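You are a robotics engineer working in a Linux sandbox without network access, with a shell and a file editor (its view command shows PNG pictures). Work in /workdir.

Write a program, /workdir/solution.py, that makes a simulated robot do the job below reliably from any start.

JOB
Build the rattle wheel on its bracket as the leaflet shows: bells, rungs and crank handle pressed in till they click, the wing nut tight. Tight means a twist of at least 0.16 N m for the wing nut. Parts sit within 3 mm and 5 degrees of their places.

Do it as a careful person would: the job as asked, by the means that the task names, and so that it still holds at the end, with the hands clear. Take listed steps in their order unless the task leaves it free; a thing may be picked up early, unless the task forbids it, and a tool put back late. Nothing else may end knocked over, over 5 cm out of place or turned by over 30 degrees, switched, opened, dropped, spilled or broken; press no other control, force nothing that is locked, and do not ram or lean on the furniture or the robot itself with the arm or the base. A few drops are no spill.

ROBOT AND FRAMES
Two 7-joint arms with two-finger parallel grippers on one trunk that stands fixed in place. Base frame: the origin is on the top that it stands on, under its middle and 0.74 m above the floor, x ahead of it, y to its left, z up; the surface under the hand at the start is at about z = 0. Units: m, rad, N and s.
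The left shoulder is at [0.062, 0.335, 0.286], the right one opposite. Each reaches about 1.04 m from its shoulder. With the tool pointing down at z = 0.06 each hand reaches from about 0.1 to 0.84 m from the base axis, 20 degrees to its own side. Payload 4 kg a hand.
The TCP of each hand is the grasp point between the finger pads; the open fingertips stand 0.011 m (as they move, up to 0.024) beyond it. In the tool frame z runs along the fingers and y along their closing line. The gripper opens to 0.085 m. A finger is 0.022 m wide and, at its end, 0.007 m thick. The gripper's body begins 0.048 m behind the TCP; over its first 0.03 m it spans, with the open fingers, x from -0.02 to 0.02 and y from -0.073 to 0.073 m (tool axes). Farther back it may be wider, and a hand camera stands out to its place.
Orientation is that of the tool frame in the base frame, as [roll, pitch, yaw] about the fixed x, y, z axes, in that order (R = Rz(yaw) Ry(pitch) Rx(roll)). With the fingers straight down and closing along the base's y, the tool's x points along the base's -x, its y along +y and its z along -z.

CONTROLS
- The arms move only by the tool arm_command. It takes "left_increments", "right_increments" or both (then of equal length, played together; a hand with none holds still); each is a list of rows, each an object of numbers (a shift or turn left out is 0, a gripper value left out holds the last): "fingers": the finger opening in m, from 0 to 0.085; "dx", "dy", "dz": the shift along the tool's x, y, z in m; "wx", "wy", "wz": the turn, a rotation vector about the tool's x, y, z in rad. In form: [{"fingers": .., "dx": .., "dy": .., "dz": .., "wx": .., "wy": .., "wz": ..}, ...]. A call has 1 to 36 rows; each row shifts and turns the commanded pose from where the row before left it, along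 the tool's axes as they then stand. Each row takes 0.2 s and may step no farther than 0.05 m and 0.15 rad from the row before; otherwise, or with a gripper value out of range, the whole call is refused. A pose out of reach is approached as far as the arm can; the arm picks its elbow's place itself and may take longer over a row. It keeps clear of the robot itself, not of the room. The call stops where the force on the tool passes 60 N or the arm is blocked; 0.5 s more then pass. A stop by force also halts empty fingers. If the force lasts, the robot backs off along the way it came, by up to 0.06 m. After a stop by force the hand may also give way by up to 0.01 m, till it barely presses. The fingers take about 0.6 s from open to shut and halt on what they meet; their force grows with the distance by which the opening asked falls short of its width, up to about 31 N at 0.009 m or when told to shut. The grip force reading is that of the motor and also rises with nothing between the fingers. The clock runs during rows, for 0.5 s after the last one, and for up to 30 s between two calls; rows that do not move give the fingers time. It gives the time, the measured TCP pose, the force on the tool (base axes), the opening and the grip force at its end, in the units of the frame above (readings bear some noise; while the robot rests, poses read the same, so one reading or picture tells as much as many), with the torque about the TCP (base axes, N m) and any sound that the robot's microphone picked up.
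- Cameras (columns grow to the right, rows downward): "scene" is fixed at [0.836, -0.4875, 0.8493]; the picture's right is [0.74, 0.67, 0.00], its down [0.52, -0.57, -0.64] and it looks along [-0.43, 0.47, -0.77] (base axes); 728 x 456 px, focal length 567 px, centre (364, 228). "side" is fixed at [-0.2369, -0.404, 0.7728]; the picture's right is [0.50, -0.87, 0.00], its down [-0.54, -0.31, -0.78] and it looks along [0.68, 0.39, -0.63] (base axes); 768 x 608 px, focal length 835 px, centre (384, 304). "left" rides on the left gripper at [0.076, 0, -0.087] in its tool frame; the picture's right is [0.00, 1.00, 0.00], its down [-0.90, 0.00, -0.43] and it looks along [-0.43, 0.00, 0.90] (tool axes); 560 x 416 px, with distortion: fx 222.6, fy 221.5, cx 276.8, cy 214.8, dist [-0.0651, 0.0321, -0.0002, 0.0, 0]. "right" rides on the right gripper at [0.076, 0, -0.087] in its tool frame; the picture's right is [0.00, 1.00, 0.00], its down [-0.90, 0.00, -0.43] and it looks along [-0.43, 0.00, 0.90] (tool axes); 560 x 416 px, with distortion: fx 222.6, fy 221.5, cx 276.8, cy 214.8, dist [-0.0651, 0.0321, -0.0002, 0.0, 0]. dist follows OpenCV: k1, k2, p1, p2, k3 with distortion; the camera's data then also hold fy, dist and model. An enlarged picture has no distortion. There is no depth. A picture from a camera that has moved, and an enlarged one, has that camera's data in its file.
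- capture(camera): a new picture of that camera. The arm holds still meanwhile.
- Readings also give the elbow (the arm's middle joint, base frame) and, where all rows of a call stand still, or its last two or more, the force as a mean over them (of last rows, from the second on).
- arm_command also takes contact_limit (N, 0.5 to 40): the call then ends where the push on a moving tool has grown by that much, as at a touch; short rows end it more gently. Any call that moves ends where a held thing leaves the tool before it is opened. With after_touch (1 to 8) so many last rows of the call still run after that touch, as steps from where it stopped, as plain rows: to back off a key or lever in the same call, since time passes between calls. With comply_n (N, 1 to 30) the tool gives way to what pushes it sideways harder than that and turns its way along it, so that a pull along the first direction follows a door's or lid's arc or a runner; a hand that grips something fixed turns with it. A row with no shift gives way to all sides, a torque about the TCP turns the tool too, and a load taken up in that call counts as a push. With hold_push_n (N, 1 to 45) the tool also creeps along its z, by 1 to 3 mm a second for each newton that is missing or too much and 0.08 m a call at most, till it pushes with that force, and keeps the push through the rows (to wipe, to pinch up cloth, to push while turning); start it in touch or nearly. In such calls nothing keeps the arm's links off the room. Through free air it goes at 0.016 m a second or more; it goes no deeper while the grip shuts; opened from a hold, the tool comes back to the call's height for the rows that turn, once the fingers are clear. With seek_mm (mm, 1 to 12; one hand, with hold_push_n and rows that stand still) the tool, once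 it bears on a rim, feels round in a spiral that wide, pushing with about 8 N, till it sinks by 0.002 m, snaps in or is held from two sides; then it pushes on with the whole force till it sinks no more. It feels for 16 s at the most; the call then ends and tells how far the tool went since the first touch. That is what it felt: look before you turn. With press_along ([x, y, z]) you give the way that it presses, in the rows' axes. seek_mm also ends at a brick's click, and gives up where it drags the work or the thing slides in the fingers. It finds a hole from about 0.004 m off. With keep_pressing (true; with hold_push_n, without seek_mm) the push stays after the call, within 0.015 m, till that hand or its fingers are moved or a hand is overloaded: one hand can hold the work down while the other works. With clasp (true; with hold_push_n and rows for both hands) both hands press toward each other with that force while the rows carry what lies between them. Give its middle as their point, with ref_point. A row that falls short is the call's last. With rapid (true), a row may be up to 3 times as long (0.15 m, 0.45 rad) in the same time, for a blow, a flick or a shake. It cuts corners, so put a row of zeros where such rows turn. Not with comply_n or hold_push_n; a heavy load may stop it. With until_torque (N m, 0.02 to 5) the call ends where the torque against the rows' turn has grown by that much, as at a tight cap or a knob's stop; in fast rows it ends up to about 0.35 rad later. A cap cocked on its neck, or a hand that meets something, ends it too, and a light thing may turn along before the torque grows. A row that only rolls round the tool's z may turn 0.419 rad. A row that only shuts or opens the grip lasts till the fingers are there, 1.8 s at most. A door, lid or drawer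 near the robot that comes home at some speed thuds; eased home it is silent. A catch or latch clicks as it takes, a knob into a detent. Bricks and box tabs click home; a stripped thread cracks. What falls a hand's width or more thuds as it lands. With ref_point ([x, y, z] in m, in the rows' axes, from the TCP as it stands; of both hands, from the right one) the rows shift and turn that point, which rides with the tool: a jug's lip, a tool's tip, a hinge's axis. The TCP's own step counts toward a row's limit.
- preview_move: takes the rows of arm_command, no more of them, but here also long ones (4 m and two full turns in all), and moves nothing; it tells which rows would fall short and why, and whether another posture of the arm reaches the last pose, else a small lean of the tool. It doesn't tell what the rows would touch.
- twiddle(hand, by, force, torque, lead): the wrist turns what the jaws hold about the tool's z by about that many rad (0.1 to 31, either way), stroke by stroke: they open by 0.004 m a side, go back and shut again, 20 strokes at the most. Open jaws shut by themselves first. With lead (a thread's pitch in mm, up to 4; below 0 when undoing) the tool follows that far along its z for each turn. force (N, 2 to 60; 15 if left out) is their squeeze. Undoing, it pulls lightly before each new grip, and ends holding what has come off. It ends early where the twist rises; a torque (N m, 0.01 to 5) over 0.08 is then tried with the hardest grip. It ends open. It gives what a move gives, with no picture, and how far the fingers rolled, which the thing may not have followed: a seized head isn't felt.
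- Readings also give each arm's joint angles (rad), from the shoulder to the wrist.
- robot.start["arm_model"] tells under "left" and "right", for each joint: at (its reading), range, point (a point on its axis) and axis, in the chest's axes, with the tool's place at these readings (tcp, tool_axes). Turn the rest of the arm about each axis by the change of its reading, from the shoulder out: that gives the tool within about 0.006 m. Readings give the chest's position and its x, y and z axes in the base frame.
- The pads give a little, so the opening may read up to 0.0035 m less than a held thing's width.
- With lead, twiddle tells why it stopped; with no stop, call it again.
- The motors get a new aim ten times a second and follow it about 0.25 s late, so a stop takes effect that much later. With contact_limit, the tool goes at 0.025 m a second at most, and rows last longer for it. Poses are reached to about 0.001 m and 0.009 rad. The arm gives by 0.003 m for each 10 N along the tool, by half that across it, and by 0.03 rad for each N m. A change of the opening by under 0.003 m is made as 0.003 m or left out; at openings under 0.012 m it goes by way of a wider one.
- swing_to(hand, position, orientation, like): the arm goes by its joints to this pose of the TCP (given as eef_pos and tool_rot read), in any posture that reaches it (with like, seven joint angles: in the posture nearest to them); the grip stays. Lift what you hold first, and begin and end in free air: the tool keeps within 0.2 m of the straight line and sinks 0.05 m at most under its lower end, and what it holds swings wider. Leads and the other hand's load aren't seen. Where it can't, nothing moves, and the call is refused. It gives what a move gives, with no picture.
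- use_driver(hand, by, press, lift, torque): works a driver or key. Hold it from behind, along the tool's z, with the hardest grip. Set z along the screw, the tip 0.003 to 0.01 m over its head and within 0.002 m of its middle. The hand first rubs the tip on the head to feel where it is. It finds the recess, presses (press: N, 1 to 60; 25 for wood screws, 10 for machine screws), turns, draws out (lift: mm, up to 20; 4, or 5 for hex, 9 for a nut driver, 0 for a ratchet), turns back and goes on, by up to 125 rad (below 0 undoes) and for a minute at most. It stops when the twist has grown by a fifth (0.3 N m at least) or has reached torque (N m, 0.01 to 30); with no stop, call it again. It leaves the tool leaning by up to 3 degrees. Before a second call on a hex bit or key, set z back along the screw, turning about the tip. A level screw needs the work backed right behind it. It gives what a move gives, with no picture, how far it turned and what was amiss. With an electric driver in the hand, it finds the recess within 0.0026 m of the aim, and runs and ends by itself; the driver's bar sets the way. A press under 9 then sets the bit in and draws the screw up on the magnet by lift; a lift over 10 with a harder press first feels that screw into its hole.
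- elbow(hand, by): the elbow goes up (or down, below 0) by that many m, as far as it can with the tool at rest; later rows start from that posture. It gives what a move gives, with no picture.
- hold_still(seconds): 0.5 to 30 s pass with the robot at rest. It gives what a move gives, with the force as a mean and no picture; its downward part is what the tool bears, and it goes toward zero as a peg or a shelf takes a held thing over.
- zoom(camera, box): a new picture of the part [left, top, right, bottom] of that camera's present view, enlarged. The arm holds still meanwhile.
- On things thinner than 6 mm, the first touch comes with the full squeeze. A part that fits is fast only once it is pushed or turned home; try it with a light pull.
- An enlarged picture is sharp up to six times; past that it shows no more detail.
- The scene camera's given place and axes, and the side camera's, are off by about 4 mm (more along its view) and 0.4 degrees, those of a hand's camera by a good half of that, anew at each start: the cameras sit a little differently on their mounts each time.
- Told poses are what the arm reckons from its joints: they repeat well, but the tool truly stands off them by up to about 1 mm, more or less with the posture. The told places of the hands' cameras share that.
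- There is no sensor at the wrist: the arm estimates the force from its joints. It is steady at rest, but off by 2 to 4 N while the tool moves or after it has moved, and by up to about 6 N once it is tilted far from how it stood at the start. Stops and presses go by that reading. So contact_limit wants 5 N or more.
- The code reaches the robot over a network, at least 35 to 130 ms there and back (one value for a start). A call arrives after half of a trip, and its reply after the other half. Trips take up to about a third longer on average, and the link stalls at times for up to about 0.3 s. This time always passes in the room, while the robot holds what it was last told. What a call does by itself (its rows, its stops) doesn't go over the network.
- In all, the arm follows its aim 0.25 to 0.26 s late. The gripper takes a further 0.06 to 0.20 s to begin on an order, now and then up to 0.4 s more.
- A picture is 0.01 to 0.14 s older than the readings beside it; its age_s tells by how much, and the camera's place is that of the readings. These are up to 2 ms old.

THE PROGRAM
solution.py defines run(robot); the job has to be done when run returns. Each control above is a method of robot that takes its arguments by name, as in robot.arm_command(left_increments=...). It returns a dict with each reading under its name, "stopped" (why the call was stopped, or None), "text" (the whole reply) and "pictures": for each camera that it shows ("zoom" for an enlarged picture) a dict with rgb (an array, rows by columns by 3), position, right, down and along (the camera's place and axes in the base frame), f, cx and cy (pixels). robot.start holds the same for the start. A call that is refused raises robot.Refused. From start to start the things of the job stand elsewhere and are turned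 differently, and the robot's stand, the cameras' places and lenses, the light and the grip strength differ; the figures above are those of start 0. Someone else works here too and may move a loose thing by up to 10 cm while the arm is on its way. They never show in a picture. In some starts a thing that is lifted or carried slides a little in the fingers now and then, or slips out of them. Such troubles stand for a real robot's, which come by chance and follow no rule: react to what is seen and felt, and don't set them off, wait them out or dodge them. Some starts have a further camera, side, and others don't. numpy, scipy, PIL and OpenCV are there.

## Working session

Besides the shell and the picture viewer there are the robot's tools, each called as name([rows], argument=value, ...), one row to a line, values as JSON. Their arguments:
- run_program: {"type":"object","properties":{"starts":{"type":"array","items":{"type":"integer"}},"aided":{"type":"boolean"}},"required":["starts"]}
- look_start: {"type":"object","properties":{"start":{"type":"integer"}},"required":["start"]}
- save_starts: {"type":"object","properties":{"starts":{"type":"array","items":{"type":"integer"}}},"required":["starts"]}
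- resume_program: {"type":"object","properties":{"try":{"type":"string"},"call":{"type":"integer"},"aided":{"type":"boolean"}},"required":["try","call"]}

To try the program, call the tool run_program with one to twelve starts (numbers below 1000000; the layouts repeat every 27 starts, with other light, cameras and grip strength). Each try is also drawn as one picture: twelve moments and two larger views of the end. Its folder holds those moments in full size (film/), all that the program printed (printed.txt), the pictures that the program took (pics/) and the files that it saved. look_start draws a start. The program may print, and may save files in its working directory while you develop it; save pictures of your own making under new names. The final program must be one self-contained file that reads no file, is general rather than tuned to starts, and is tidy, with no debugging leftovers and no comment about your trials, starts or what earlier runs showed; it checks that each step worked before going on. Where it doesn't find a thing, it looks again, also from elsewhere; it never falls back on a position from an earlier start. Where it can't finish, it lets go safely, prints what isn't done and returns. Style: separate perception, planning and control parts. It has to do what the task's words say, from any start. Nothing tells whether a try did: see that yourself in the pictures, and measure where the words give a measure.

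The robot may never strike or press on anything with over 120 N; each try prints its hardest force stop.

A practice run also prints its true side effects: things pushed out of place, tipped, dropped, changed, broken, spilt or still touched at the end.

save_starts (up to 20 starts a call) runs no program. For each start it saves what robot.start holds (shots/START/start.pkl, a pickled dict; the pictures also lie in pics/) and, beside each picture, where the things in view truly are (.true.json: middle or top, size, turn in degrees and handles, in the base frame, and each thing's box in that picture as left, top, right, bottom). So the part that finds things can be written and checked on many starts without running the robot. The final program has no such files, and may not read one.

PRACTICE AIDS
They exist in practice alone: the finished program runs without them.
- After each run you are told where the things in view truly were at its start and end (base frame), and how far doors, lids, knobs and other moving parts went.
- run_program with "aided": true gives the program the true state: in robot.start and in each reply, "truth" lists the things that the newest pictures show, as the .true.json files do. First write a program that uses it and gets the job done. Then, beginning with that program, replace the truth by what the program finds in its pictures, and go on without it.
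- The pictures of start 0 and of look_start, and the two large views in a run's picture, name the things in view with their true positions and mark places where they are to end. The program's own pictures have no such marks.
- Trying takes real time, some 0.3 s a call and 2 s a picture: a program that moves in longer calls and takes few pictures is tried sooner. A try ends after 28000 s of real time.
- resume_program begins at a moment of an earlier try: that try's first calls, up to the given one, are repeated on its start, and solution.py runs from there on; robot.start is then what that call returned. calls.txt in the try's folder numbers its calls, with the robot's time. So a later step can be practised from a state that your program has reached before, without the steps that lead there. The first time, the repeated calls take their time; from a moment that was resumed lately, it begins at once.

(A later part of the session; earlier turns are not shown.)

```bash
cd /workdir; cat src/00* src/10_geometry.py src/20_models.py
```

```text
"""Builds the rattle wheel on its bracket, in the order of the leaflet.

Parts of this file: geometry, the models of the things, perception, planning, control, the job.
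Lengths are in mm and angles in rad; poses are 4 x 4 matrices in the robot's base frame.
"""
import copy
import functools
import itertools
from collections import namedtuple

import cv2
import numpy as np
from scipy.ndimage import gaussian_filter1d, maximum_filter
from scipy.optimize import least_squares
from scipy.spatial.transform import Rotation

# ======================================================================================
# Geometry
# ======================================================================================

DEG = np.pi / 180
TURN = 2 * np.pi


def shift(x=0.0, y=0.0, z=0.0):
    pose = np.eye(4)
    pose[:3, 3] = x, y, z
    return pose


def twist(step):
    """The pose made of a shift (first three numbers) and a rotation vector (last three)."""
    pose = shift(*step[:3])
    pose[:3, :3] = Rotation.from_rotvec(step[3:]).as_matrix()
    return pose


def untwist(pose):
    return np.r_[pose[:3, 3], Rotation.from_matrix(pose[:3, :3]).as_rotvec()]


def about(axis, angle):
    i, j = {'x': (1, 2), 'y': (2, 0), 'z': (0, 1)}[axis]
    pose = np.eye(4)
    pose[i, i] = pose[j, j] = np.cos(angle)
    pose[j, i], pose[i, j] = np.sin(angle), -np.sin(angle)
    return pose


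def upright(x, y, z, yaw=0.0):
    return shift(x, y, z) @ about('z', yaw)


def on_circle(radius, angle, z=0.0):
    return shift(radius * np.cos(angle), radius * np.sin(angle), z)


def inverse(pose):
    result = np.eye(4)
    result[:3, :3] = pose[:3, :3].T
    result[:3, 3] = -pose[:3, :3].T @ pose[:3, 3]
    return result


def apply(pose, points):
    return np.asarray(points, float) @ pose[:3, :3].T + pose[:3, 3]


def bearing(vector):
    return float(np.arctan2(vector[1], vector[0]))


def yaw_of(pose):
    return bearing(pose[:2, 0])


def lean_of(pose):
    """The angle between a pose's z and the vertical."""
    return float(np.arccos(np.clip(pose[2, 2], -1, 1)))


def apart(a, b):
    """The level distance of two poses."""
    return float(np.linalg.norm(a[:2, 3] - b[:2, 3]))


def wrap(angle, period=TURN):
    return (angle + period / 2) % period - period / 2


def unit(vectors):
    return vectors / np.maximum(np.linalg.norm(vectors, axis=-1, keepdims=True), 1e-12)


class Solids:
    """A set of boxes and cylinders, to tell what hides a point and what is in the way."""

    def __init__(self, items=()):
        self.items = list(items)  # (pose of the middle, half sizes, is a cylinder)

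    @staticmethod
    def box(x, y, z):
        low, high = np.sort(np.array([x, y, z], float)).T
        return Solids([(shift(*(low + high) / 2), (high - low) / 2, False)])

    @staticmethod
    def cylinder(radius, z):
        return Solids([(shift(z=np.mean(z)), np.array([radius, radius, np.ptp(z) / 2]), True)])

    def __add__(self, other):
        return Solids(self.items + other.items)

    def moved(self, pose):
        return Solids((pose @ middle, half, curved) for middle, half, curved in self.items)

    def gaps(self, points, far=30.0):
        """How far each point (columns) is from each solid (rows): below 0 inside, `far` at the most."""
        result = np.full((len(self.items), len(points)), far)
        for row, (middle, half, curved) in zip(result, self.items):
            offsets = points - middle[:3, 3]
            near = np.einsum('ij,ij->i', offsets, offsets) < (np.linalg.norm(half) + far) ** 2
            if not near.any():
                continue
            local = np.abs(offsets[near] @ middle[:3, :3])
            if curved:
                beyond = np.c_[np.hypot(local[:, 0], local[:, 1]) - half[0], local[:, 2] - half[2]]
            else:
                beyond = local - half
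            row[near] = np.minimum(far, np.linalg.norm(np.maximum(beyond, 0), axis=1) + np.minimum(beyond.max(1), 0))
        return result

    def hide(self, eye, points, slack=0.15):
        """Which of the points the solids hide from the eye."""
        if not self.items or not len(points):
            return np.zeros(len(points), bool)
        middles, half, curved = (np.array(column) for column in zip(*self.items))
        half = np.maximum(half - slack, 1e-3)[:, None]
        start = np.einsum('mi,mij->mj', eye - middles[:, :3, 3], middles[:, :3, :3])[:, None]
        ray = (points - eye) @ middles[:, :3, :3]
        ray[np.abs(ray) < 1e-9] = 1e-9
        one, other = (-half - start) / ray, (half - start) / ray
        enter, leave = np.minimum(one, other).max(2), np.maximum(one, other).min(2)
        a = (ray[..., :2] ** 2).sum(2)
        b = (ray[..., :2] * start[..., :2]).sum(2)
        square = b * b - a * ((start[..., :2] ** 2).sum(2) - half[..., 0] ** 2)
        root = np.sqrt(np.maximum(square, 0))
        enter = np.where(curved[:, None], np.maximum(enter, (-b - root) / a), enter)
        leave = np.where(curved[:, None], np.minimum(leave, (-b + root) / a), leave)
        return ((enter < leave) & (enter < 1) & (leave > 0)).any(0)

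    def surface(self, step):
        """Points on the solids' surfaces."""
        clouds = [np.zeros((0, 3))]
        for middle, half, curved in self.items:
            axes = [np.linspace(-h, h, int(np.ceil(2 * h / step)) + 1) for h in half]
            if curved:
                angles = np.linspace(0, TURN, max(8, int(TURN * half[0] / step)), endpoint=False)
                ring = np.c_[np.cos(angles), np.sin(angles)]
                layers = [(half[0], z) for z in axes[2]]
                layers += [(r, z) for r in np.arange(0, half[0] - step / 2, step) for z in axes[2][[0, -1]]]
                cloud = np.vstack([np.c_[r * ring, np.full(len(ring), z)] for r, z in layers])
            else:
                cloud = np.stack(np.meshgrid(*axes), -1).reshape(-1, 3)
                cloud = cloud[(np.abs(cloud) > half - 1e-6).any(1)]
            clouds.append(apply(middle, cloud))
        return np.vstack(clouds)


class Lathe:
    """A turned surface. Its profile of (radius, height) runs with the material on its left."""

    def __init__(self, *profile):
        self.profile = np.array(profile, float)
        along = np.diff(self.profile, axis=0)
        self.lengths = np.linalg.norm(along, axis=1)
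        self.normals = unit(along)[:, ::-1] * [1, -1]

    def edges(self, eye, step):
        """Points and directions of the outline and the creases that show to the eye."""
        range_, toward = max(np.hypot(eye[0], eye[1]), 1e-6), bearing(eye)
        points, directions = [np.zeros((0, 3))], [np.zeros((0, 3))]
        for (r, z), before, after in zip(self.profile[1:-1], self.normals, self.normals[1:]):
            angles = np.linspace(0, TURN, max(10, int(TURN * r / step)), endpoint=False)
            sight = np.c_[range_ * np.cos(angles) - r, np.full(len(angles), eye[2] - z)]
            front_before, front_after = sight @ before > 0, sight @ after > 0
            convex = before[0] * after[1] - before[1] * after[0] > 0
            shown = (convex & (front_before != front_after)) | (front_before & front_after & (before @ after < 0.5))
            angles = angles[shown] + toward
            points.append(np.c_[r * np.cos(angles), r * np.sin(angles), np.full(len(angles), z)])
            directions.append(np.c_[-np.sin(angles), np.cos(angles), np.zeros(len(angles))])
        for a, b, normal, length in zip(self.profile, self.profile[1:], self.normals, self.lengths):
            cosine = (a[0] - normal[1] * (eye[2] - a[1]) / max(normal[0], 1e-6)) / range_
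            count = int(round(length / step))
            if normal[0] < 0.05 or abs(cosine) >= 1 or not count:
                continue
            r, z = (a + (b - a) * (np.arange(count)[:, None] + 0.5) / count).T
            for angle in toward + np.arccos(cosine) * np.array([1, -1]):
                out = np.array([np.cos(angle), np.sin(angle)])
                points.append(np.c_[r[:, None] * out, z])
                directions.append(np.tile(np.r_[-normal[1] * out, normal[0]], (count, 1)))
        return np.vstack(points), np.vstack(directions)


class Outline:
    """Straight edges through a row of corners."""

    def __init__(self, corners, closed=True):
        corners = np.array(corners, float)
        self.corners = np.vstack([corners, corners[:1]]) if closed else corners

    def edges(self, eye, step):
        along = np.diff(self.corners, axis=0)
        ends = np.r_[0, np.cumsum(np.linalg.norm(along, axis=1))]
        count = max(2, int(ends[-1] / step))
        spots = (np.arange(count) + 0.5) / count * ends[-1]
        side = np.searchsorted(ends, spots) - 1
        directions = unit(along)[side]
        return self.corners[side] + directions * (spots - ends[side])[:, None], directions


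class Shape:
    """A rigid thing: the pieces whose edges can be seen, and the solids that fill it."""

    def __init__(self, name, pieces, solids, level, hull=None):
        self.name = name
        self.pieces = [p if isinstance(p, tuple) else (p, np.eye(4)) for p in pieces]
        self.solids = solids  # lies within the thing
        self.hull = hull or solids  # holds the thing
        self.level = level  # the height at which most of its edges lie
        self.cloud = self.hull.surface(5.0)
        self.radius, self.height = np.hypot(*self.cloud[:, :2].T).max(), self.cloud[:, 2].max()

    def edges(self, pose, eye, step):
        points, directions = [], []
        for piece, place in self.pieces:
            at = pose @ place
            p, d = piece.edges(apply(inverse(at), eye), step)
            points.append(apply(at, p))
            directions.append(d @ at[:3, :3].T)
        return np.vstack(points), np.vstack(directions)

    def joined(self, others):
        """This shape with others, given as (shape, pose in this one's frame), as one thing."""
        pieces, solids = list(self.pieces), self.solids
        for other, place in others:
            pieces += [(piece, place @ at) for piece, at in other.pieces]
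            solids = solids + other.solids.moved(place)
        return Shape(self.name, pieces, solids, self.level)


# ======================================================================================
# The things of the job. Each has its origin in the middle of its underside.
# ======================================================================================

AXLE_TOP = 130.0
AXLE_SHOULDER = 121.5  # where the thread ends
RUNG_CIRCLE, BELL_CIRCLE = 44.0, 26.0
HOLE_ANGLES = [(30 + 60 * k) * DEG for k in range(6)]  # a disc's x axis runs through its pegs
BALL = 18.0  # the height of the middle of a bell's ball
CRANK_FROM_EYE = -60 * DEG  # the leaflet's view from above
LEAFLET_FACE = shift(y=-96.5) @ about('x', 60 * DEG)


def stack(*cylinders):
    return sum((Solids.cylinder(radius, (low, high)) for radius, low, high in cylinders), Solids())


def hole(radius, z):
    return Lathe((radius + 1, z), (radius, z), (radius, z - 1))


def ring(name, radius, height):
    side = Lathe((4.4, 1), (4.4, 0), (radius, 0), (radius, height), (4.4, height), (4.4, height - 1))
    return Shape(name, [side], stack((radius, 0, height)), height)


def peg(radius, foot, top):
    side = Lathe((radius + 1, foot), (radius, foot), (radius, top - 0.8), (radius - 0.8, top), (0, top))
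    return Shape('peg', [side], stack((radius - 0.3, foot, top)), top)


def disc(name, thickness, boss, height, bore):
    side = Lathe((0, 0), (57, 0), (58, 1), (58, thickness - 1), (57, thickness), (boss, thickness),
                 (boss, height - 1), (boss - 1, height), (4.4, height), (4.4, height - 1))
    holes = [(hole(bore, thickness), on_circle(RUNG_CIRCLE, angle)) for angle in HOLE_ANGLES]
    solids = stack((57, 0, thickness), (boss - 0.5, thickness, height))
    return Shape(name, [side] + holes, solids, thickness, stack((58, 0, thickness), (boss, thickness, height)))


def bell():
    ball = [(10 * np.cos(a), BALL + 10 * np.sin(a)) for a in np.arange(-52.5, 90, 15) * DEG]
    belt = [(10.4, 17.4), (10.6, 18), (10.4, 18.6)]
    side = Lathe((0, 0), (6, 0), *ball[:4], *belt, *ball[4:], (0, 28))
    solids = stack((5.9, 0, 26), (8, 12, 24), (9.3, 14.5, 21.5), (10.4, 17.4, 18.6))
    return Shape('bell', [side], solids, BALL, stack((6, 0, 10), (10, 10, 28)))


def wing_nut():
    side = Lathe((4.25, 1), (4.25, 0), (8.4, 0), (8.8, 0.4), (8.8, 9.6), (8.4, 10), (4.25, 10), (4.25, 9))
    wing = Outline([(8.8, 0, 2.1), (12.7, 0, 3.4), (19, 0, 12.6), (17.8, 0, 19), (12.7, 0, 19), (7.2, 0, 10)], False)
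    wings = [(wing, about('z', angle) @ shift(y=y)) for angle in (0, np.pi) for y in (-1.7, 1.7)]
    blade = Solids.box((-6, 6), (-1.7, 1.7), (-4.2, 4.2)).moved(shift(13, 0, 10.5) @ about('y', -57 * DEG))
    solids = stack((8.5, 0, 10)) + blade + blade.moved(about('z', np.pi))
    return Shape('wing nut', [side] + wings, solids, 10, stack((8.8, 0, 10)) + Solids.box((-19, 19), (-2, 2), (4, 19)))


def bracket():
    nose = [(61 + 35 * np.cos(a), 35 * np.sin(a), 15.5) for a in np.linspace(-90, 90, 11) * DEG]
    tail = [(-85 - 10 * np.sin(a), side * 25 + 10 * np.cos(a), 15.5)
            for side, start in ((1, 0), (-1, 90)) for a in np.linspace(start, start + 90, 4) * DEG]
    head = Lathe((5, 16), (4.2, 16), (4.2, 16.6), (3, 17.6), (0, 17.6))
    screws = [(head, shift(x, y)) for x, y in ((-81, 22), (-81, -22), (62, 0))]
    solids = Solids.box((-85, 61), (-34, 34), (0, 15)) + AXLE.solids
    hull = Solids.box((-95, 96), (-35, 35), (0, 17)) + stack((10, 16, 86)).moved(shift(82))
    return Shape('bracket', [Outline(nose + tail)] + screws + AXLE.pieces, solids, 15.5, hull)


def holder():
    top = Outline([(-75, -100, 20), (75, -100, 20), (75, 100, 20), (-75, 100, 20)])
    board = Solids.box((-75, 75), (-100, 100), (0, 19.8))
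    pins = [stack((3, 20, 32)).moved(shift(x, y)) for x in (-50, 0, 50) for y in (-75, -25)]
    return Shape('holder', [top], board, 20, sum(pins, board))


def leaflet():
    sheet = Outline([(-210, 0, 0), (210, 0, 0), (210, 306, 0), (-210, 306, 0)])
    solids = Solids.box((-210, 210), (0, 306), (-2, 0)).moved(LEAFLET_FACE)
    hull = Solids.box((-222, 222), (0, 316), (-30, 8)).moved(LEAFLET_FACE)
    hull += Solids.box((-222, 222), (-100, 105), (0, 8))
    return Shape('leaflet', [(sheet, LEAFLET_FACE)], solids, 130, hull)


TABLE = Solids.box((-300, 1500), (-1300, 1300), (-50, 0))
AXLE = Shape('axle', [Lathe((5, 16), (4, 16), (4, AXLE_TOP - 1), (3, AXLE_TOP), (0, AXLE_TOP))],
             stack((4, 16, AXLE_TOP)), AXLE_TOP)
BRACKET, HOLDER, LEAFLET = bracket(), holder(), leaflet()
SPACER, WASHER = ring('spacer', 10, 14), ring('washer', 12, 6)
HUB, COVER = disc('hub disc', 12, 13, 58, 6.15), disc('cover disc', 10, 14, 26, 6.6)
PEGS = {HUB: (peg(2.5, 12, 20), [shift(BELL_CIRCLE), shift(-BELL_CIRCLE)]),
        COVER: (peg(3, 10, 20), [shift(RUNG_CIRCLE)])}
BELL, NUT = bell(), wing_nut()
RUNG = Shape('rung', [Lathe((0, 0), (4.6, 0), (6, 1.4), (6, 62.6), (4.6, 64), (0, 64))],
             stack((5.9, 1, 63)), 50, stack((6, 0, 64)))
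CRANK = Shape('crank handle',
              [Lathe((0, 0), (7.5, 0), (7.5, 11), (9.5, 17.3), (9.5, 26.2), (8, 29), (6, 30), (0, 30))],
              stack((7.4, 0, 29), (9.4, 17.5, 26)), 24, stack((7.5, 0, 12), (9.5, 12, 30)))

TWO_ENDED = (RUNG, SPACER, WASHER)  # may go on either way up
LYING = {BELL: 77 * DEG, CRANK: 83.5 * DEG}  # the lean of a part on its side, where that is no right angle


def end_over_end(shape):
    return shift(z=shape.height) @ about('x', np.pi)


# What the holder offers, and where.
HOLDER_SEATS = ([(SPACER, shift(-50, -75, 20)), (WASHER, shift(0, -75, 26)), (NUT, upright(50, -75, 20, 80 * DEG)),
                 (BELL, shift(-50, -25, 20)), (BELL, shift(0, -25, 20)), (CRANK, shift(50, -25, 20))]
                + [(RUNG, shift(x, y, 5)) for y in (25, 75) for x in (-50, 0, 50)])
FULL_HOLDER = HOLDER.joined(HOLDER_SEATS)
HOLDER_CLEARINGS = ([shift(x, y, 20) for x in (-58, 58) for y in (-50, 0, 50)]
                    + [shift(x, y, 20) for x in (-25, 25) for y in (-85, 85)])

# The gripper, in the tool frame.
WRIST_BEHIND_TCP, UPPER_ARM, FOREARM = 309.5, 420.8, 314.3
CAMERA_MOUNT = shift(75.67, 0, -87.2) @ about('z', 90 * DEG) @ about('x', -25.5 * DEG)


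def fingertip(gap):
    """How far the fingertips stand beyond the TCP."""
    return np.sqrt(57.5 ** 2 - (gap / 2 - 5.7) ** 2) - 33.2


def fingers(gap):
    half, tip = gap / 2, fingertip(gap)
    finger = (Solids.box((-11, 11), (half, half + 8), (tip - 38, tip))
              + Solids.box((-13.5, 13.5), (half + 4, half + 18), (tip - 48, tip - 24))
              + Solids.box((-19.5, 19.5), (half + 4, half + 34), (tip - 62, tip - 40))
              + Solids.box((-19.5, 19.5), (10, 62 + half / 4), (-90, tip - 58)))
    return finger + finger.moved(about('z', np.pi))


@functools.lru_cache(maxsize=None)
def hand_cloud(gap):
    """Points on the gripper, its camera, the box on its back and the wrist."""
    body = (Solids.box((-20, 20), (-42, 42), (-100, -48)) + Solids.box((35, 100), (-18, 18), (-135, -80))
            + Solids.box((-57, -30), (-19, 19), (-123, -78)))
    base = stack((40, -140, -96)) + Solids.box((35, 80), (-48, 48), (-190, -134))
    return np.vstack([fingers(gap).surface(6), body.surface(7), base.surface(12), stack((47, -355, -140)).surface(18)])

cat: 'src/00*': No such file or directory
```

```bash
cd /workdir; cat src/30_perception.py src/35_search.py src/40_world.py
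```

```text
# ======================================================================================
# Perception: the things' edges are matched to those in the pictures
# ======================================================================================

Fix = namedtuple('Fix', 'pose support weight count')
NO_FIX = Fix(np.eye(4), 0.0, np.zeros((6, 6)), 0)

# How far a fit may move a thing, along and about the axes of a frame (mm, rad).
ON_ITS_LEVEL = (20, 20, 0, 0, 0, 0.3)
UPRIGHT = (20, 20, 20, 0, 0, 0.3)
ANY_WAY = (20, 20, 20, 0.3, 0.3, 0.3)
CLUTTER = 0.45  # the support that chance edges can give a wrong pose


class View:
    """A picture without distortion, with the pose of the camera that took it."""

    def __init__(self, picture, camera=None, screens=Solids()):
        if camera is None:
            u, _, vt = np.linalg.svd(np.array([picture[axis] for axis in ('right', 'down', 'along')]).T)
            camera = shift(*np.array(picture['position']) * 1000)
            camera[:3, :3] = u @ vt
        self.camera, self.eye, self.screens = camera, camera[:3, 3], screens
        self.image = cv2.GaussianBlur(np.asarray(picture['rgb'], np.float32), (0, 0), 0.7)
        self.focal = float(picture['f'])
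        self.centre = np.array([picture['cx'], picture['cy']], float) - 0.5
        self.size = np.array(self.image.shape[1::-1])
        slope = np.linalg.norm(self.image[1:] - self.image[:-1], axis=2)
        self.grain = max(0.6, float(np.percentile(slope, 30)))

    def in_frame(self, frame):
        """The same view, with the camera's pose told in another frame."""
        other = copy.copy(self)
        other.camera = inverse(frame) @ self.camera
        other.eye = other.camera[:3, 3]
        return other

    def project(self, points):
        local = (points - self.eye) @ self.camera[:3, :3]
        return local[..., :2] / np.maximum(local[..., 2:], 1.0) * self.focal + self.centre

    def holds(self, pixels, border=3):
        return ((pixels > border) & (pixels < self.size - 1 - border)).all(-1)

    def pixel_size(self, point):
        return max((point - self.eye) @ self.camera[:3, 2], 1.0) / self.focal

    def onto_level(self, points, z):
        """Where the lines of sight through the points meet the height z."""
        rays = points - self.eye
        return self.eye + rays * ((z - self.eye[2]) / np.minimum(rays[..., 2:], -1e-6))

    def sample(self, pixels, image=None):
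        return cv2.remap(self.image if image is None else image, np.clip(pixels, -9, 9999).astype(np.float32), None,
                         cv2.INTER_LINEAR, borderMode=cv2.BORDER_REPLICATE)

    def colours(self, points):
        return self.sample(self.project(np.asarray(points, float))[None])[0]

    def visible_edges(self, shape, pose, screens, spacing):
        """The shape's edge points in sight, about `spacing` pixels apart, and their directions."""
        step = spacing * self.pixel_size(apply(pose, (0, 0, shape.level)))
        points, directions = shape.edges(pose, self.eye, step)
        keep = self.holds(self.project(points))
        points, directions = points[keep], directions[keep]
        keep = ~(shape.solids.moved(pose).hide(self.eye, points) | (screens + self.screens).hide(self.eye, points, 0))
        return points[keep], directions[keep]


class EdgeProbe:
    """The picture's edges across each visible edge point of a shape."""

    def __init__(self, view, shape, pose, screens, width):
        self.view = view
        points, directions = view.visible_edges(shape, pose, screens, 4.0)
        self.local = apply(inverse(pose), points)
        self.pixels = view.project(points)
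        along = unit(view.project(points + 0.01 * directions) - self.pixels)
        self.across = along[:, ::-1] * [1, -1]
        steps = np.arange(-width - 1, width + 1.01, 0.5)
        self.offsets = self.strengths = np.zeros((len(points), 1))
        if not len(points):
            return
        line = self.pixels[:, None] + self.across[:, None] * steps[:, None]
        bands = [view.sample(line + along[:, None] * aside) for aside in (-1.5, 0, 1.5)]
        slope = 2 * np.linalg.norm(gaussian_filter1d(sum(bands) / 3, 1.2, axis=1, order=1, mode='nearest'), axis=2)
        askew = np.linalg.norm(bands[2] - bands[0], axis=2)[:, 1:-1] / 3
        before, here, after = slope[:, :-2], slope[:, 1:-1], slope[:, 2:]
        peak = (here > before) & (here >= after) & (askew < 0.5 * here)
        self.offsets = steps[1:-1] + 0.25 * (before - after) / np.minimum(before - 2 * here + after, -1e-6) * peak
        self.strengths = np.where(peak, here ** 2 / (here ** 2 + (2.5 * view.grain) ** 2), 0)

    def match(self, pose, blur):
        """For a pose: the points, their pixel errors, their weights, and the error per mm of shift."""
        view, points = self.view, apply(pose, self.local)
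        pixels = view.project(points)
        errors = ((pixels - self.pixels) * self.across).sum(1)[:, None] - self.offsets
        merit = self.strengths / (1 + (errors / blur) ** 2) ** 2
        best = np.arange(len(points)), merit.argmax(1)
        depth = (points - view.eye) @ view.camera[:3, 2]
        slope = np.c_[self.across * view.focal, -((pixels - view.centre) * self.across).sum(1)] / depth[:, None]
        return points, errors[best], merit[best], slope @ view.camera[:3, :3].T


def fit(views, shape, guess, freedom, screens=Solids(), axes=np.eye(3), widths=(9, 5, 3)):
    """Moves a shape from a guess till its edges lie on those in the views.

    The fix tells the share of its edges that the pictures bear out (support) and the
    information about a shift and turn of the shape along `axes` (weight).
    """
    freedom = np.array(freedom, float)
    free, pose, moved = freedom > 0, guess.copy(), np.zeros(6)
    for width in widths:
        probes = [EdgeProbe(view, shape, pose, screens, width) for view in views]
        if sum(len(probe.local) for probe in probes) < 12:
            return NO_FIX._replace(pose=guess)
        for blur in np.geomspace(width, width / 2.5, 6):
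            points, errors, merits, slopes = map(np.concatenate, zip(*(p.match(pose, blur) for p in probes)))
            rows = np.c_[slopes @ axes, np.cross(points - pose[:3, 3], slopes) @ axes]
            weight = (rows.T * merits) @ rows / blur ** 2
            pull = (rows.T * merits) @ errors / blur ** 2
            prior = 1 / freedom[free] ** 2
            step = np.zeros(6)
            step[free] = -np.linalg.solve(weight[np.ix_(free, free)] + np.diag(prior), pull[free] + prior * moved[free])
            moved += step
            pose[:3, 3] += axes @ step[:3]
            pose[:3, :3] = Rotation.from_rotvec(axes @ step[3:]).as_matrix() @ pose[:3, :3]
    merits = np.concatenate([probe.match(pose, 3.0)[2] for probe in probes])
    return Fix(pose, float(merits.mean()), weight, len(merits))


def evidence(fix):
    """By how much the pictures bear out a fix beyond chance."""
    return (fix.support - CLUTTER) * np.sqrt(fix.count)


def sweep(view, shape, guess, reach, yaws=(0.0,), count=1, screens=Solids()):
    """The likeliest (score, pose) of a shape slid up to `reach` from a guess and turned by the yaws."""
    middle = apply(guess, (0, 0, shape.level))
    cell = max(view.pixel_size(middle), min(shape.radius / 30, reach / 10))
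    stencils = []
    for yaw in yaws:
        pose = shift(*middle) @ about('z', yaw) @ shift(*-middle) @ guess
        points, directions = view.visible_edges(shape, pose, screens, 1.5 * cell / view.pixel_size(middle))
        spots, ahead = view.onto_level(points, middle[2]), view.onto_level(points + 0.01 * directions, middle[2])
        if len(spots) >= 8:
            stencils.append((pose, spots - middle, unit(ahead - spots), np.zeros(len(spots), int)))
    return match_stencils(view, stencils, [middle], cell, reach, count) if stencils else []


def scan(view, shape, middle, reach, levels, yaws, count):
    """As sweep, but far and wide: by the shape's level edges, which look alike wherever it stands."""
    cell = max(2.0, shape.radius / 60)
    points, directions = shape.edges(np.eye(4), np.array([0, 0, 2000.0]), 1.5 * cell)
    misses = np.abs(points[:, 2:] - np.array(levels))
    keep = (misses.min(1) < 1.5) & (np.abs(directions[:, 2]) < 0.01)
    stencils = [(upright(*middle, 0, yaw), apply(about('z', yaw), points[keep]),
                 apply(about('z', yaw), directions[keep]), misses.argmin(1)[keep]) for yaw in yaws]
    return match_stencils(view, stencils, [np.r_[middle, z] for z in levels], cell, reach, count)


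def match_stencils(view, stencils, middles, cell, reach, count):
    """Slides stencils (pose, spots, directions, level of each spot) over the picture redrawn from above."""
    span = int(max(np.abs(spots[:, :2]).max() for _, spots, _, _ in stencils) / cell) + 2
    inner = int(reach / cell) + 1
    fields = [edge_field(view, middle, cell, span + inner) for middle in middles]
    best, which = np.full((2 * inner + 1,) * 2, -1.0, np.float32), np.zeros((2 * inner + 1,) * 2, int)
    for index, (_, spots, along, levels) in enumerate(stencils):
        kernels = np.zeros((len(fields), 2 * span + 1, 2 * span + 1, 2), np.float32)
        columns, rows = np.round(spots[:, :2] / cell).astype(int).T + span
        doubled = np.c_[along[:, 1] ** 2 - along[:, 0] ** 2, -2 * along[:, 0] * along[:, 1]]
        np.add.at(kernels, (levels, rows, columns), doubled / len(spots))
        score = sum(cv2.matchTemplate(field, kernel, cv2.TM_CCORR) for field, kernel in zip(fields, kernels))
        which[score > best] = index
        best = np.maximum(best, score)
    rows, columns = np.nonzero(best == maximum_filter(best, max(3, span // 3)))
    order = np.argsort(-best[rows, columns])[:count]
    return [(float(best[r, c]), shift((c - inner) * cell, (r - inner) * cell) @ stencils[which[r, c]][0])
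            for r, c in zip(rows[order], columns[order])]


def edge_field(view, middle, cell, half):
    """The directions of the picture's edges on a level square, as doubled angles."""
    steps = np.arange(-half, half + 1) * cell
    grid = np.stack(np.meshgrid(steps, steps, [0.0]), -1)[:, :, 0] + middle
    pixels = view.project(grid)
    coarser = cell / view.pixel_size(middle)
    image = cv2.GaussianBlur(view.image, (0, 0), 0.45 * coarser) if coarser > 1.3 else view.image
    plan = view.sample(pixels, image)
    gx, gy = cv2.Scharr(plan, -1, 1, 0) / 32, cv2.Scharr(plan, -1, 0, 1) / 32
    field = np.dstack([(gx * gx - gy * gy).sum(2), (2 * gx * gy).sum(2)])
    power = (gx * gx + gy * gy).sum(2)
    floor = np.maximum((3 * view.grain) ** 2, 0.15 * cv2.dilate(power, np.ones((5, 5), np.uint8)))
    field *= (view.holds(pixels) / (power + floor))[..., None]
    return cv2.GaussianBlur(field.astype(np.float32), (0, 0), 0.7)


def calibrate_mount(sightings):
    """The hand camera's true pose on the tool, and the pose of the thing that it saw.

    Each sighting is (tool pose, camera pose taken for it, fix); the thing stands on the table.
    """
    whiteners = []
    for tool, _, fix in sightings:
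        lever = np.eye(6)
        lever[:3, 3:] = np.cross(np.eye(3), tool[:3, 3] - fix.pose[:3, 3])
        wobble = lever @ np.diag([0.2, 0.2, 0.2, 1e-3, 1e-3, 1e-3]) ** 2 @ lever.T
        spread = np.linalg.inv(fix.weight / 4 + np.diag(1 / np.array(ANY_WAY) ** 2)) + wobble
        whiteners.append(np.linalg.inv(np.linalg.cholesky(spread)))
    first = sightings[0][2].pose
    start = upright(*first[:2, 3], 0, yaw_of(first))
    scale = np.array([2.5, 2.5, 2.5, 0.004, 0.004, 0.004, 50, 50, 1.0, 0.002, 0.002, 1])

    def unpack(x):
        return CAMERA_MOUNT @ twist((x * scale)[:6]), start @ twist((x * scale)[6:])

    def errors(x):
        mount, thing = unpack(x)
        misses = []
        for (tool, camera, fix), whitener in zip(sightings, whiteners):
            expected = camera @ inverse(tool @ mount) @ thing
            misses.append(whitener @ np.r_[expected[:3, 3] - fix.pose[:3, 3],
                                           untwist(expected @ inverse(fix.pose))[3:]])
        return np.concatenate([x] + misses)

    solution = least_squares(errors, np.zeros(12), loss='soft_l1', f_scale=2.0)
    return unpack(solution.x) + (float(np.sqrt(np.mean(solution.fun[12:] ** 2))),)


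def redness(colour):
    return (colour[0] - colour[1]) / (colour[0] + colour[1] + 1)


def face_colour(view, pose, radius, z):
    """The middling colour on a circle about a thing's axis."""
    angles = np.linspace(0, TURN, 24, endpoint=False)
    return np.median(view.colours(apply(pose, np.c_[radius * np.cos(angles), radius * np.sin(angles), [z] * 24])), 0)


def colour_fits(view, shape, pose):
    """The two discs have like edges; the hub is the red one."""
    if shape not in (HUB, COVER):
        return True
    return (redness(face_colour(view, pose, 33, shape.level)) > 0.24) == (shape is HUB)


def share_in_sight(view, shape, fix):
    step = 4 * view.pixel_size(apply(fix.pose, (0, 0, shape.level)))
    return fix.count / max(len(shape.edges(fix.pose, view.eye, step)[0]), 1)


def find_on_table(views, shape, middle, reach, screens=Solids()):
    """Where a large thing may stand within reach of a spot: (score, pose), the likeliest first."""
    levels, period, step, flips = {
        HUB: ([12], 60, 10, 1), COVER: ([10], 60, 10, 1), BRACKET: ([15.5], 180, 3, 2),
        FULL_HOLDER: ([20], 180, 3, 2), LEAFLET: ([0, 265], 360, 2, 1)}[shape]

    def judge(view, pose):
        fix = fit([view], shape, pose, ON_ITS_LEVEL, screens, widths=(8, 4, 3))
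        faces = shape is not LEAFLET or apply(inverse(fix.pose @ LEAFLET_FACE), view.eye)[2] > 100
        if faces and share_in_sight(view, shape, fix) > 0.4 and colour_fits(view, shape, fix.pose):
            return fix
        return None

    found = []
    for view in views:
        poses = [pose for _, pose in scan(view, shape, middle, reach, levels, np.arange(0, period, step) * DEG, 14)]
        fixes = [judge(view, pose @ about('z', flip * np.pi)) for pose in poses for flip in range(flips)]
        for fix in sorted(filter(None, fixes), key=lambda fix: -fix.support)[:4]:
            agreeing = [fix]
            for other in views:
                if other is not view:
                    agreeing += filter(None, [judge(other, pose) for _, pose in sweep(other, shape, fix.pose, 22)])
            agreeing = [each for each in agreeing if each is fix or each.support > CLUTTER]
            pose = fix.pose.copy()
            pose[:3, 3] = np.mean([each.pose[:3, 3] for each in agreeing], axis=0)
            found.append((sum(each.support - CLUTTER for each in agreeing), pose))
    return sorted(found, key=lambda entry: -entry[0])


def locate(view, shape, guess, reach, yaws, freedom, screens):
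    """The best fix of a shape near a guess."""
    best = NO_FIX._replace(pose=guess)
    for _, pose in sweep(view, shape, guess, reach, yaws, 3, screens):
        sight = apply(pose, (0, 0, shape.level)) - view.eye
        for rise in (0, 3, -3) if freedom[2] > 2 else (0,):
            fix = fit([view], shape, shift(*sight * rise / sight[2]) @ pose, freedom, screens)
            best = max(best, fix, key=lambda each: each.support)
            if best.support > 0.8:
                return best
    return best


def turn_to_pegs(view, shape, pose, screens):
    """A disc's pose turned by whole holes till its pegs lie where they show; None if they do not show."""
    peg_shape, places = PEGS[shape]
    screens = screens + shape.solids.moved(pose)
    scores = []
    for turn in range(6 // len(places)):
        fixes = [fit([view], peg_shape, pose @ about('z', turn * 60 * DEG) @ place, (0.3, 0.3, 0, 0, 0, 0), screens,
                     widths=(3,)) for place in places]
        scores.append(max(fix.support for fix in fixes))
    second, first = np.sort(scores)[-2:]
    return pose @ about('z', np.argmax(scores) * 60 * DEG) if first > max(0.4, second + 0.15) else None


def turn_to_riders(view, shape, riders, pose, screens):
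    """A wheel's pose, turned by whole holes if its pegs and what it carries show clearly better so."""
    pegs = [(PEGS[shape][0], place) for place in PEGS[shape][1]]
    marks = Shape('marks', [], Solids(), shape.level + 10, shape.hull).joined(pegs + riders)
    poses = [pose @ about('z', turn * 60 * DEG) for turn in range(6)]
    scores = [evidence(fit([view], marks, each, (0.3, 0.3, 0, 0, 0, 0), screens + shape.solids.moved(pose), widths=(3,)))
              for each in poses]
    return poses[np.argmax(scores)] if max(scores) > max(scores[0], 0) + 1.2 else pose


def facing(point, eye):
    """A frame at a point, with its z toward the eye."""
    toward = unit(eye - point)
    return twist(np.r_[point, unit(np.cross((0, 0, 1), toward)) * np.arccos(toward[2])])


def middle_of(shape, pose):
    return apply(pose, (0, 0, shape.height / 2))


def attitudes(shape, fineness):
    """The ways that a loose part may be turned about its middle, in groups of like lean."""
    leans = {RUNG: (0, 20, 45, 70, 90), SPACER: (0, 30, 60, 90), WASHER: (0, 30, 60, 90), HUB: (0, 15, 30, 50),
             COVER: (0, 15, 30, 50), NUT: (0, 90, 180)}.get(shape, (0, 30, 60, 82, 110, 140, 180))
    for lean in np.array(leans) * DEG:
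        swing = shape.radius if shape is NUT else np.sin(lean) * max(shape.height / 2, 0.4 * shape.radius)
        spins = np.array([70, 110]) * DEG if shape is NUT and np.sin(lean) > 0.5 else [0.0]
        yield [about('z', yaw) @ about('y', lean) @ about('z', spin) @ shift(z=-shape.height / 2)
               for yaw in np.linspace(0, TURN, int(TURN * swing / fineness) + 1, endpoint=False) for spin in spins]


def outlines_like(view, shape, point, reach):
    """Poses, any way up, that give a part an outline like some in the picture within reach of a point."""
    frame = facing(point, view.eye)
    square = view.in_frame(frame)
    cell = max(view.pixel_size(point), np.hypot(shape.radius, shape.height / 2) / 28, 0.7)
    poses = []
    for group in attitudes(shape, 3 * cell):
        stencils = []
        for attitude in group:
            pose = inverse(frame) @ shift(*point) @ attitude
            points, directions = shape.edges(pose, square.eye, 1.5 * cell)
            seen = ~shape.solids.moved(pose).hide(square.eye, points)
            spots = square.onto_level(points[seen], 0)
            along = unit(square.onto_level((points + 0.01 * directions)[seen], 0) - spots)
            stencils += [(shift(z=rise) @ pose, spots / (1 - rise / square.eye[2]), along, np.zeros(len(spots), int))
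                         for rise in (-18, 0, 18, 36)]
        for _, pose in match_stencils(square, stencils, [np.zeros(3)], cell, reach, 8):
            aside = middle_of(shape, pose) * (1, 1, 0)
            swung = shift(*square.eye) @ facing(np.zeros(3), square.eye - aside) @ shift(*-square.eye)
            poses.append(frame @ swung @ shift(*-aside) @ pose)
    return poses


def rests(shape, pose, solids):
    """Whether a part in this pose touches the table or a thing, and does not lie within one."""
    skin = shape.solids.surface(3.0)
    core = (skin - (0, 0, shape.height / 2)) * 0.75 + (0, 0, shape.height / 2)
    skin, core = apply(pose, skin), apply(pose, core[np.hypot(*core[:, :2].T) > 4.3])
    solids = solids + TABLE
    return solids.gaps(skin).min() < 3 and skin[:, 2].min() > -3 and (solids.gaps(core).min(0) < 0).mean() < 0.25


def find_part(views, shape, point, reach, screens):
    """The best fix of a loose part that may lie any way up near a point, from two or more views."""
    def glimpse(others, pose):
        return sum((EdgeProbe(view, shape, pose, screens, 5).match(pose, 5.0)[2] - CLUTTER).sum() for view in others)

    def merit(fix):
        lean = lean_of(fix.pose)
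        steady = min(lean, abs(lean - LYING.get(shape, np.pi / 2))) < 6 * DEG
        return evidence(fix) + 0.5 * steady if rests(shape, fix.pose, screens) else -np.inf

    fixes = [NO_FIX]
    for view in views:
        others = [other for other in views if other is not view]
        alone = [fit([view], shape, pose, ANY_WAY, widths=(6, 3)) for pose in outlines_like(view, shape, point, reach)]
        for fix in sorted(alone, key=evidence, reverse=True)[:12]:
            sight = unit(view.eye - middle_of(shape, fix.pose))
            poses = [shift(*sight * rise) @ fix.pose for rise in range(-33, 34, 3)]
            poses = [pose for pose in poses if apply(pose, shape.cloud)[:, 2].min() > -6]
            if poses:
                fixes.append(fit(views, shape, max(poses, key=lambda pose: glimpse(others, pose)), ANY_WAY, screens))
    best = max(fixes, key=merit)
    if not np.isfinite(merit(best)) or not best.count:
        return NO_FIX
    pivot = shift(z=BALL if shape is BELL else shape.height / 2)
    if shape in PEGS:
        poses = [best.pose @ about('z', spin * DEG) for spin in range(10, 60, 10)]
    else:
        poses = [shift(*(best.pose @ pivot)[:3, 3]) @ attitude @ shift(z=shape.height / 2) @ inverse(pivot)
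                 for group in attitudes(shape, 6) for attitude in group]
    likely = sorted(poses, key=lambda pose: -glimpse(views, pose))[:8]
    return max([best] + [fit(views, shape, pose, ANY_WAY, screens) for pose in likely], key=merit)


def come_to_rest(views, shape, pose, screens, levels):
    """A found pose made exact: upright if it is nearly so, and lying on a level if it nearly does."""
    if shape in TWO_ENDED and pose[2, 2] < 0:
        pose = pose @ end_over_end(shape)
    if lean_of(pose) < 7 * DEG:
        guess = upright(*middle_of(shape, pose) - (0, 0, shape.height / 2), yaw_of(pose))
        pose = fit(views, shape, guess, (2, 2, 2, 0, 0, 0.1), screens, widths=(6, 3)).pose
    drop = min(apply(pose, shape.solids.surface(2.0))[:, 2].min() - np.array(levels), key=abs)
    return shift(z=-drop) @ pose if abs(drop) < 1.8 else pose


def first_hit(eye, ray, solids):
    """The point on a falling ray that lies just over the table or the first thing on it."""
    points = eye + np.outer((np.arange(140, 5, -3) - eye[2]) / min(ray[2], -1e-3), ray)
    hits = np.nonzero((solids + TABLE).gaps(points + (0, 0, -9), 3).min(0) < 0)[0]
    return points[hits[0] if len(hits) else -1]


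def changes(before, after, solids):
    """Where two views from about the same place differ: (point, area)."""
    corners = after.size * np.array([(0.1, 0.1), (0.9, 0.1), (0.9, 0.9), (0.1, 0.9)])
    far = apply(after.camera, np.c_[(corners - after.centre) / after.focal, np.ones(4)] * 380)
    warp = cv2.getPerspectiveTransform(before.project(far).astype(np.float32), corners.astype(np.float32))
    old = cv2.warpPerspective(before.image, warp, tuple(map(int, after.size)), borderMode=cv2.BORDER_REPLICATE)
    old *= np.median((after.image + 5) / (old + 5), axis=(0, 1))
    near = np.ones((3, 3), np.uint8)
    beyond = np.maximum(after.image - cv2.dilate(old, near), cv2.erode(old, near) - after.image)
    changed = (np.linalg.norm(np.maximum(beyond, 0), axis=2) > max(12, 4 * after.grain)).astype(np.uint8)
    count, labels = cv2.connectedComponents(cv2.dilate(changed, near, iterations=2))
    found = []
    for label in range(1, count):
        pixels = np.argwhere((labels == label) & (changed > 0))[:, ::-1]
        if len(pixels) > 3:
            ray = after.camera[:3, :3] @ np.r_[(pixels.mean(0) - after.centre) / after.focal, 1]
            point = first_hit(after.eye, ray, solids)
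            found.append((point, len(pixels) * after.pixel_size(point) ** 2))
    return found


def leads(befores, afters, shape, last_seen, solids):
    """The points where a lost part may have come to rest, by what has changed; the likeliest first."""
    size = shape.radius * max(shape.height, shape.radius)
    blobs = [(point, min(area / size, 1, 8 * size / area)) for before, after in zip(befores, afters)
             for point, area in changes(before, after, solids)]
    points = []
    while blobs and len(points) < 5:
        def score(blob):
            near = sum(weight for point, weight in blobs if np.linalg.norm(point - blob[0]) < 25)
            return (near + blob[1]) / (1 + (np.linalg.norm((blob[0] - last_seen)[:2]) / 200) ** 2)

        best = max(blobs, key=score)
        if score(best) < 0.1:
            break
        points.append(best[0])
        blobs = [blob for blob in blobs if np.linalg.norm(blob[0] - best[0]) > 30 + shape.radius / 2]
    return points


class Thing:
    """Something whose place is known; it moves with its carrier, if it has one."""

    def __init__(self, shape, pose, carrier=None):
        self.shape, self.mounted = shape, False
        self.astray = False  # it has to be looked for; its pose is where it was last known to be
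        self.failed = []  # tool poses at which taking it went wrong
        self.put(pose, carrier)

    def put(self, pose, carrier=None):
        self.carrier, self.local = carrier, inverse(carrier.pose) @ pose if carrier else pose

    @property
    def pose(self):
        return self.carrier.pose @ self.local if self.carrier else self.local

    def rides_on(self, other):
        return self is other or isinstance(self.carrier, Thing) and self.carrier.rides_on(other)


class World:
    """What is known of the things on the table."""

    def __init__(self):
        self.things = []

    def add(self, shape, pose, carrier=None):
        self.things.append(Thing(shape, pose, carrier))
        return self.things[-1]

    def all(self, shape):
        return [thing for thing in self.things if thing.shape is shape]

    def one(self, shape):
        return self.all(shape)[0]

    def apart_from(self, subject):
        return [thing for thing in self.things if not (thing.astray or subject and thing.rides_on(subject))]

    def screens(self, subject=None):
        """What may hide the subject."""
        return sum((thing.shape.solids.moved(thing.pose) for thing in self.apart_from(subject)), Solids())

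    def obstacles(self, subject=None):
        return sum((thing.shape.hull.moved(thing.pose) for thing in self.apart_from(subject)), Solids())

    def riders(self, subject):
        """What a thing carries, as (shape, pose in its frame)."""
        return [(thing.shape, inverse(subject.pose) @ thing.pose) for thing in self.apart_from(None)
                if thing is not subject and thing.rides_on(subject)]

    def assembly(self, subject):
        """One shape for a thing and all that it carries."""
        return subject.shape.joined(self.riders(subject))
```

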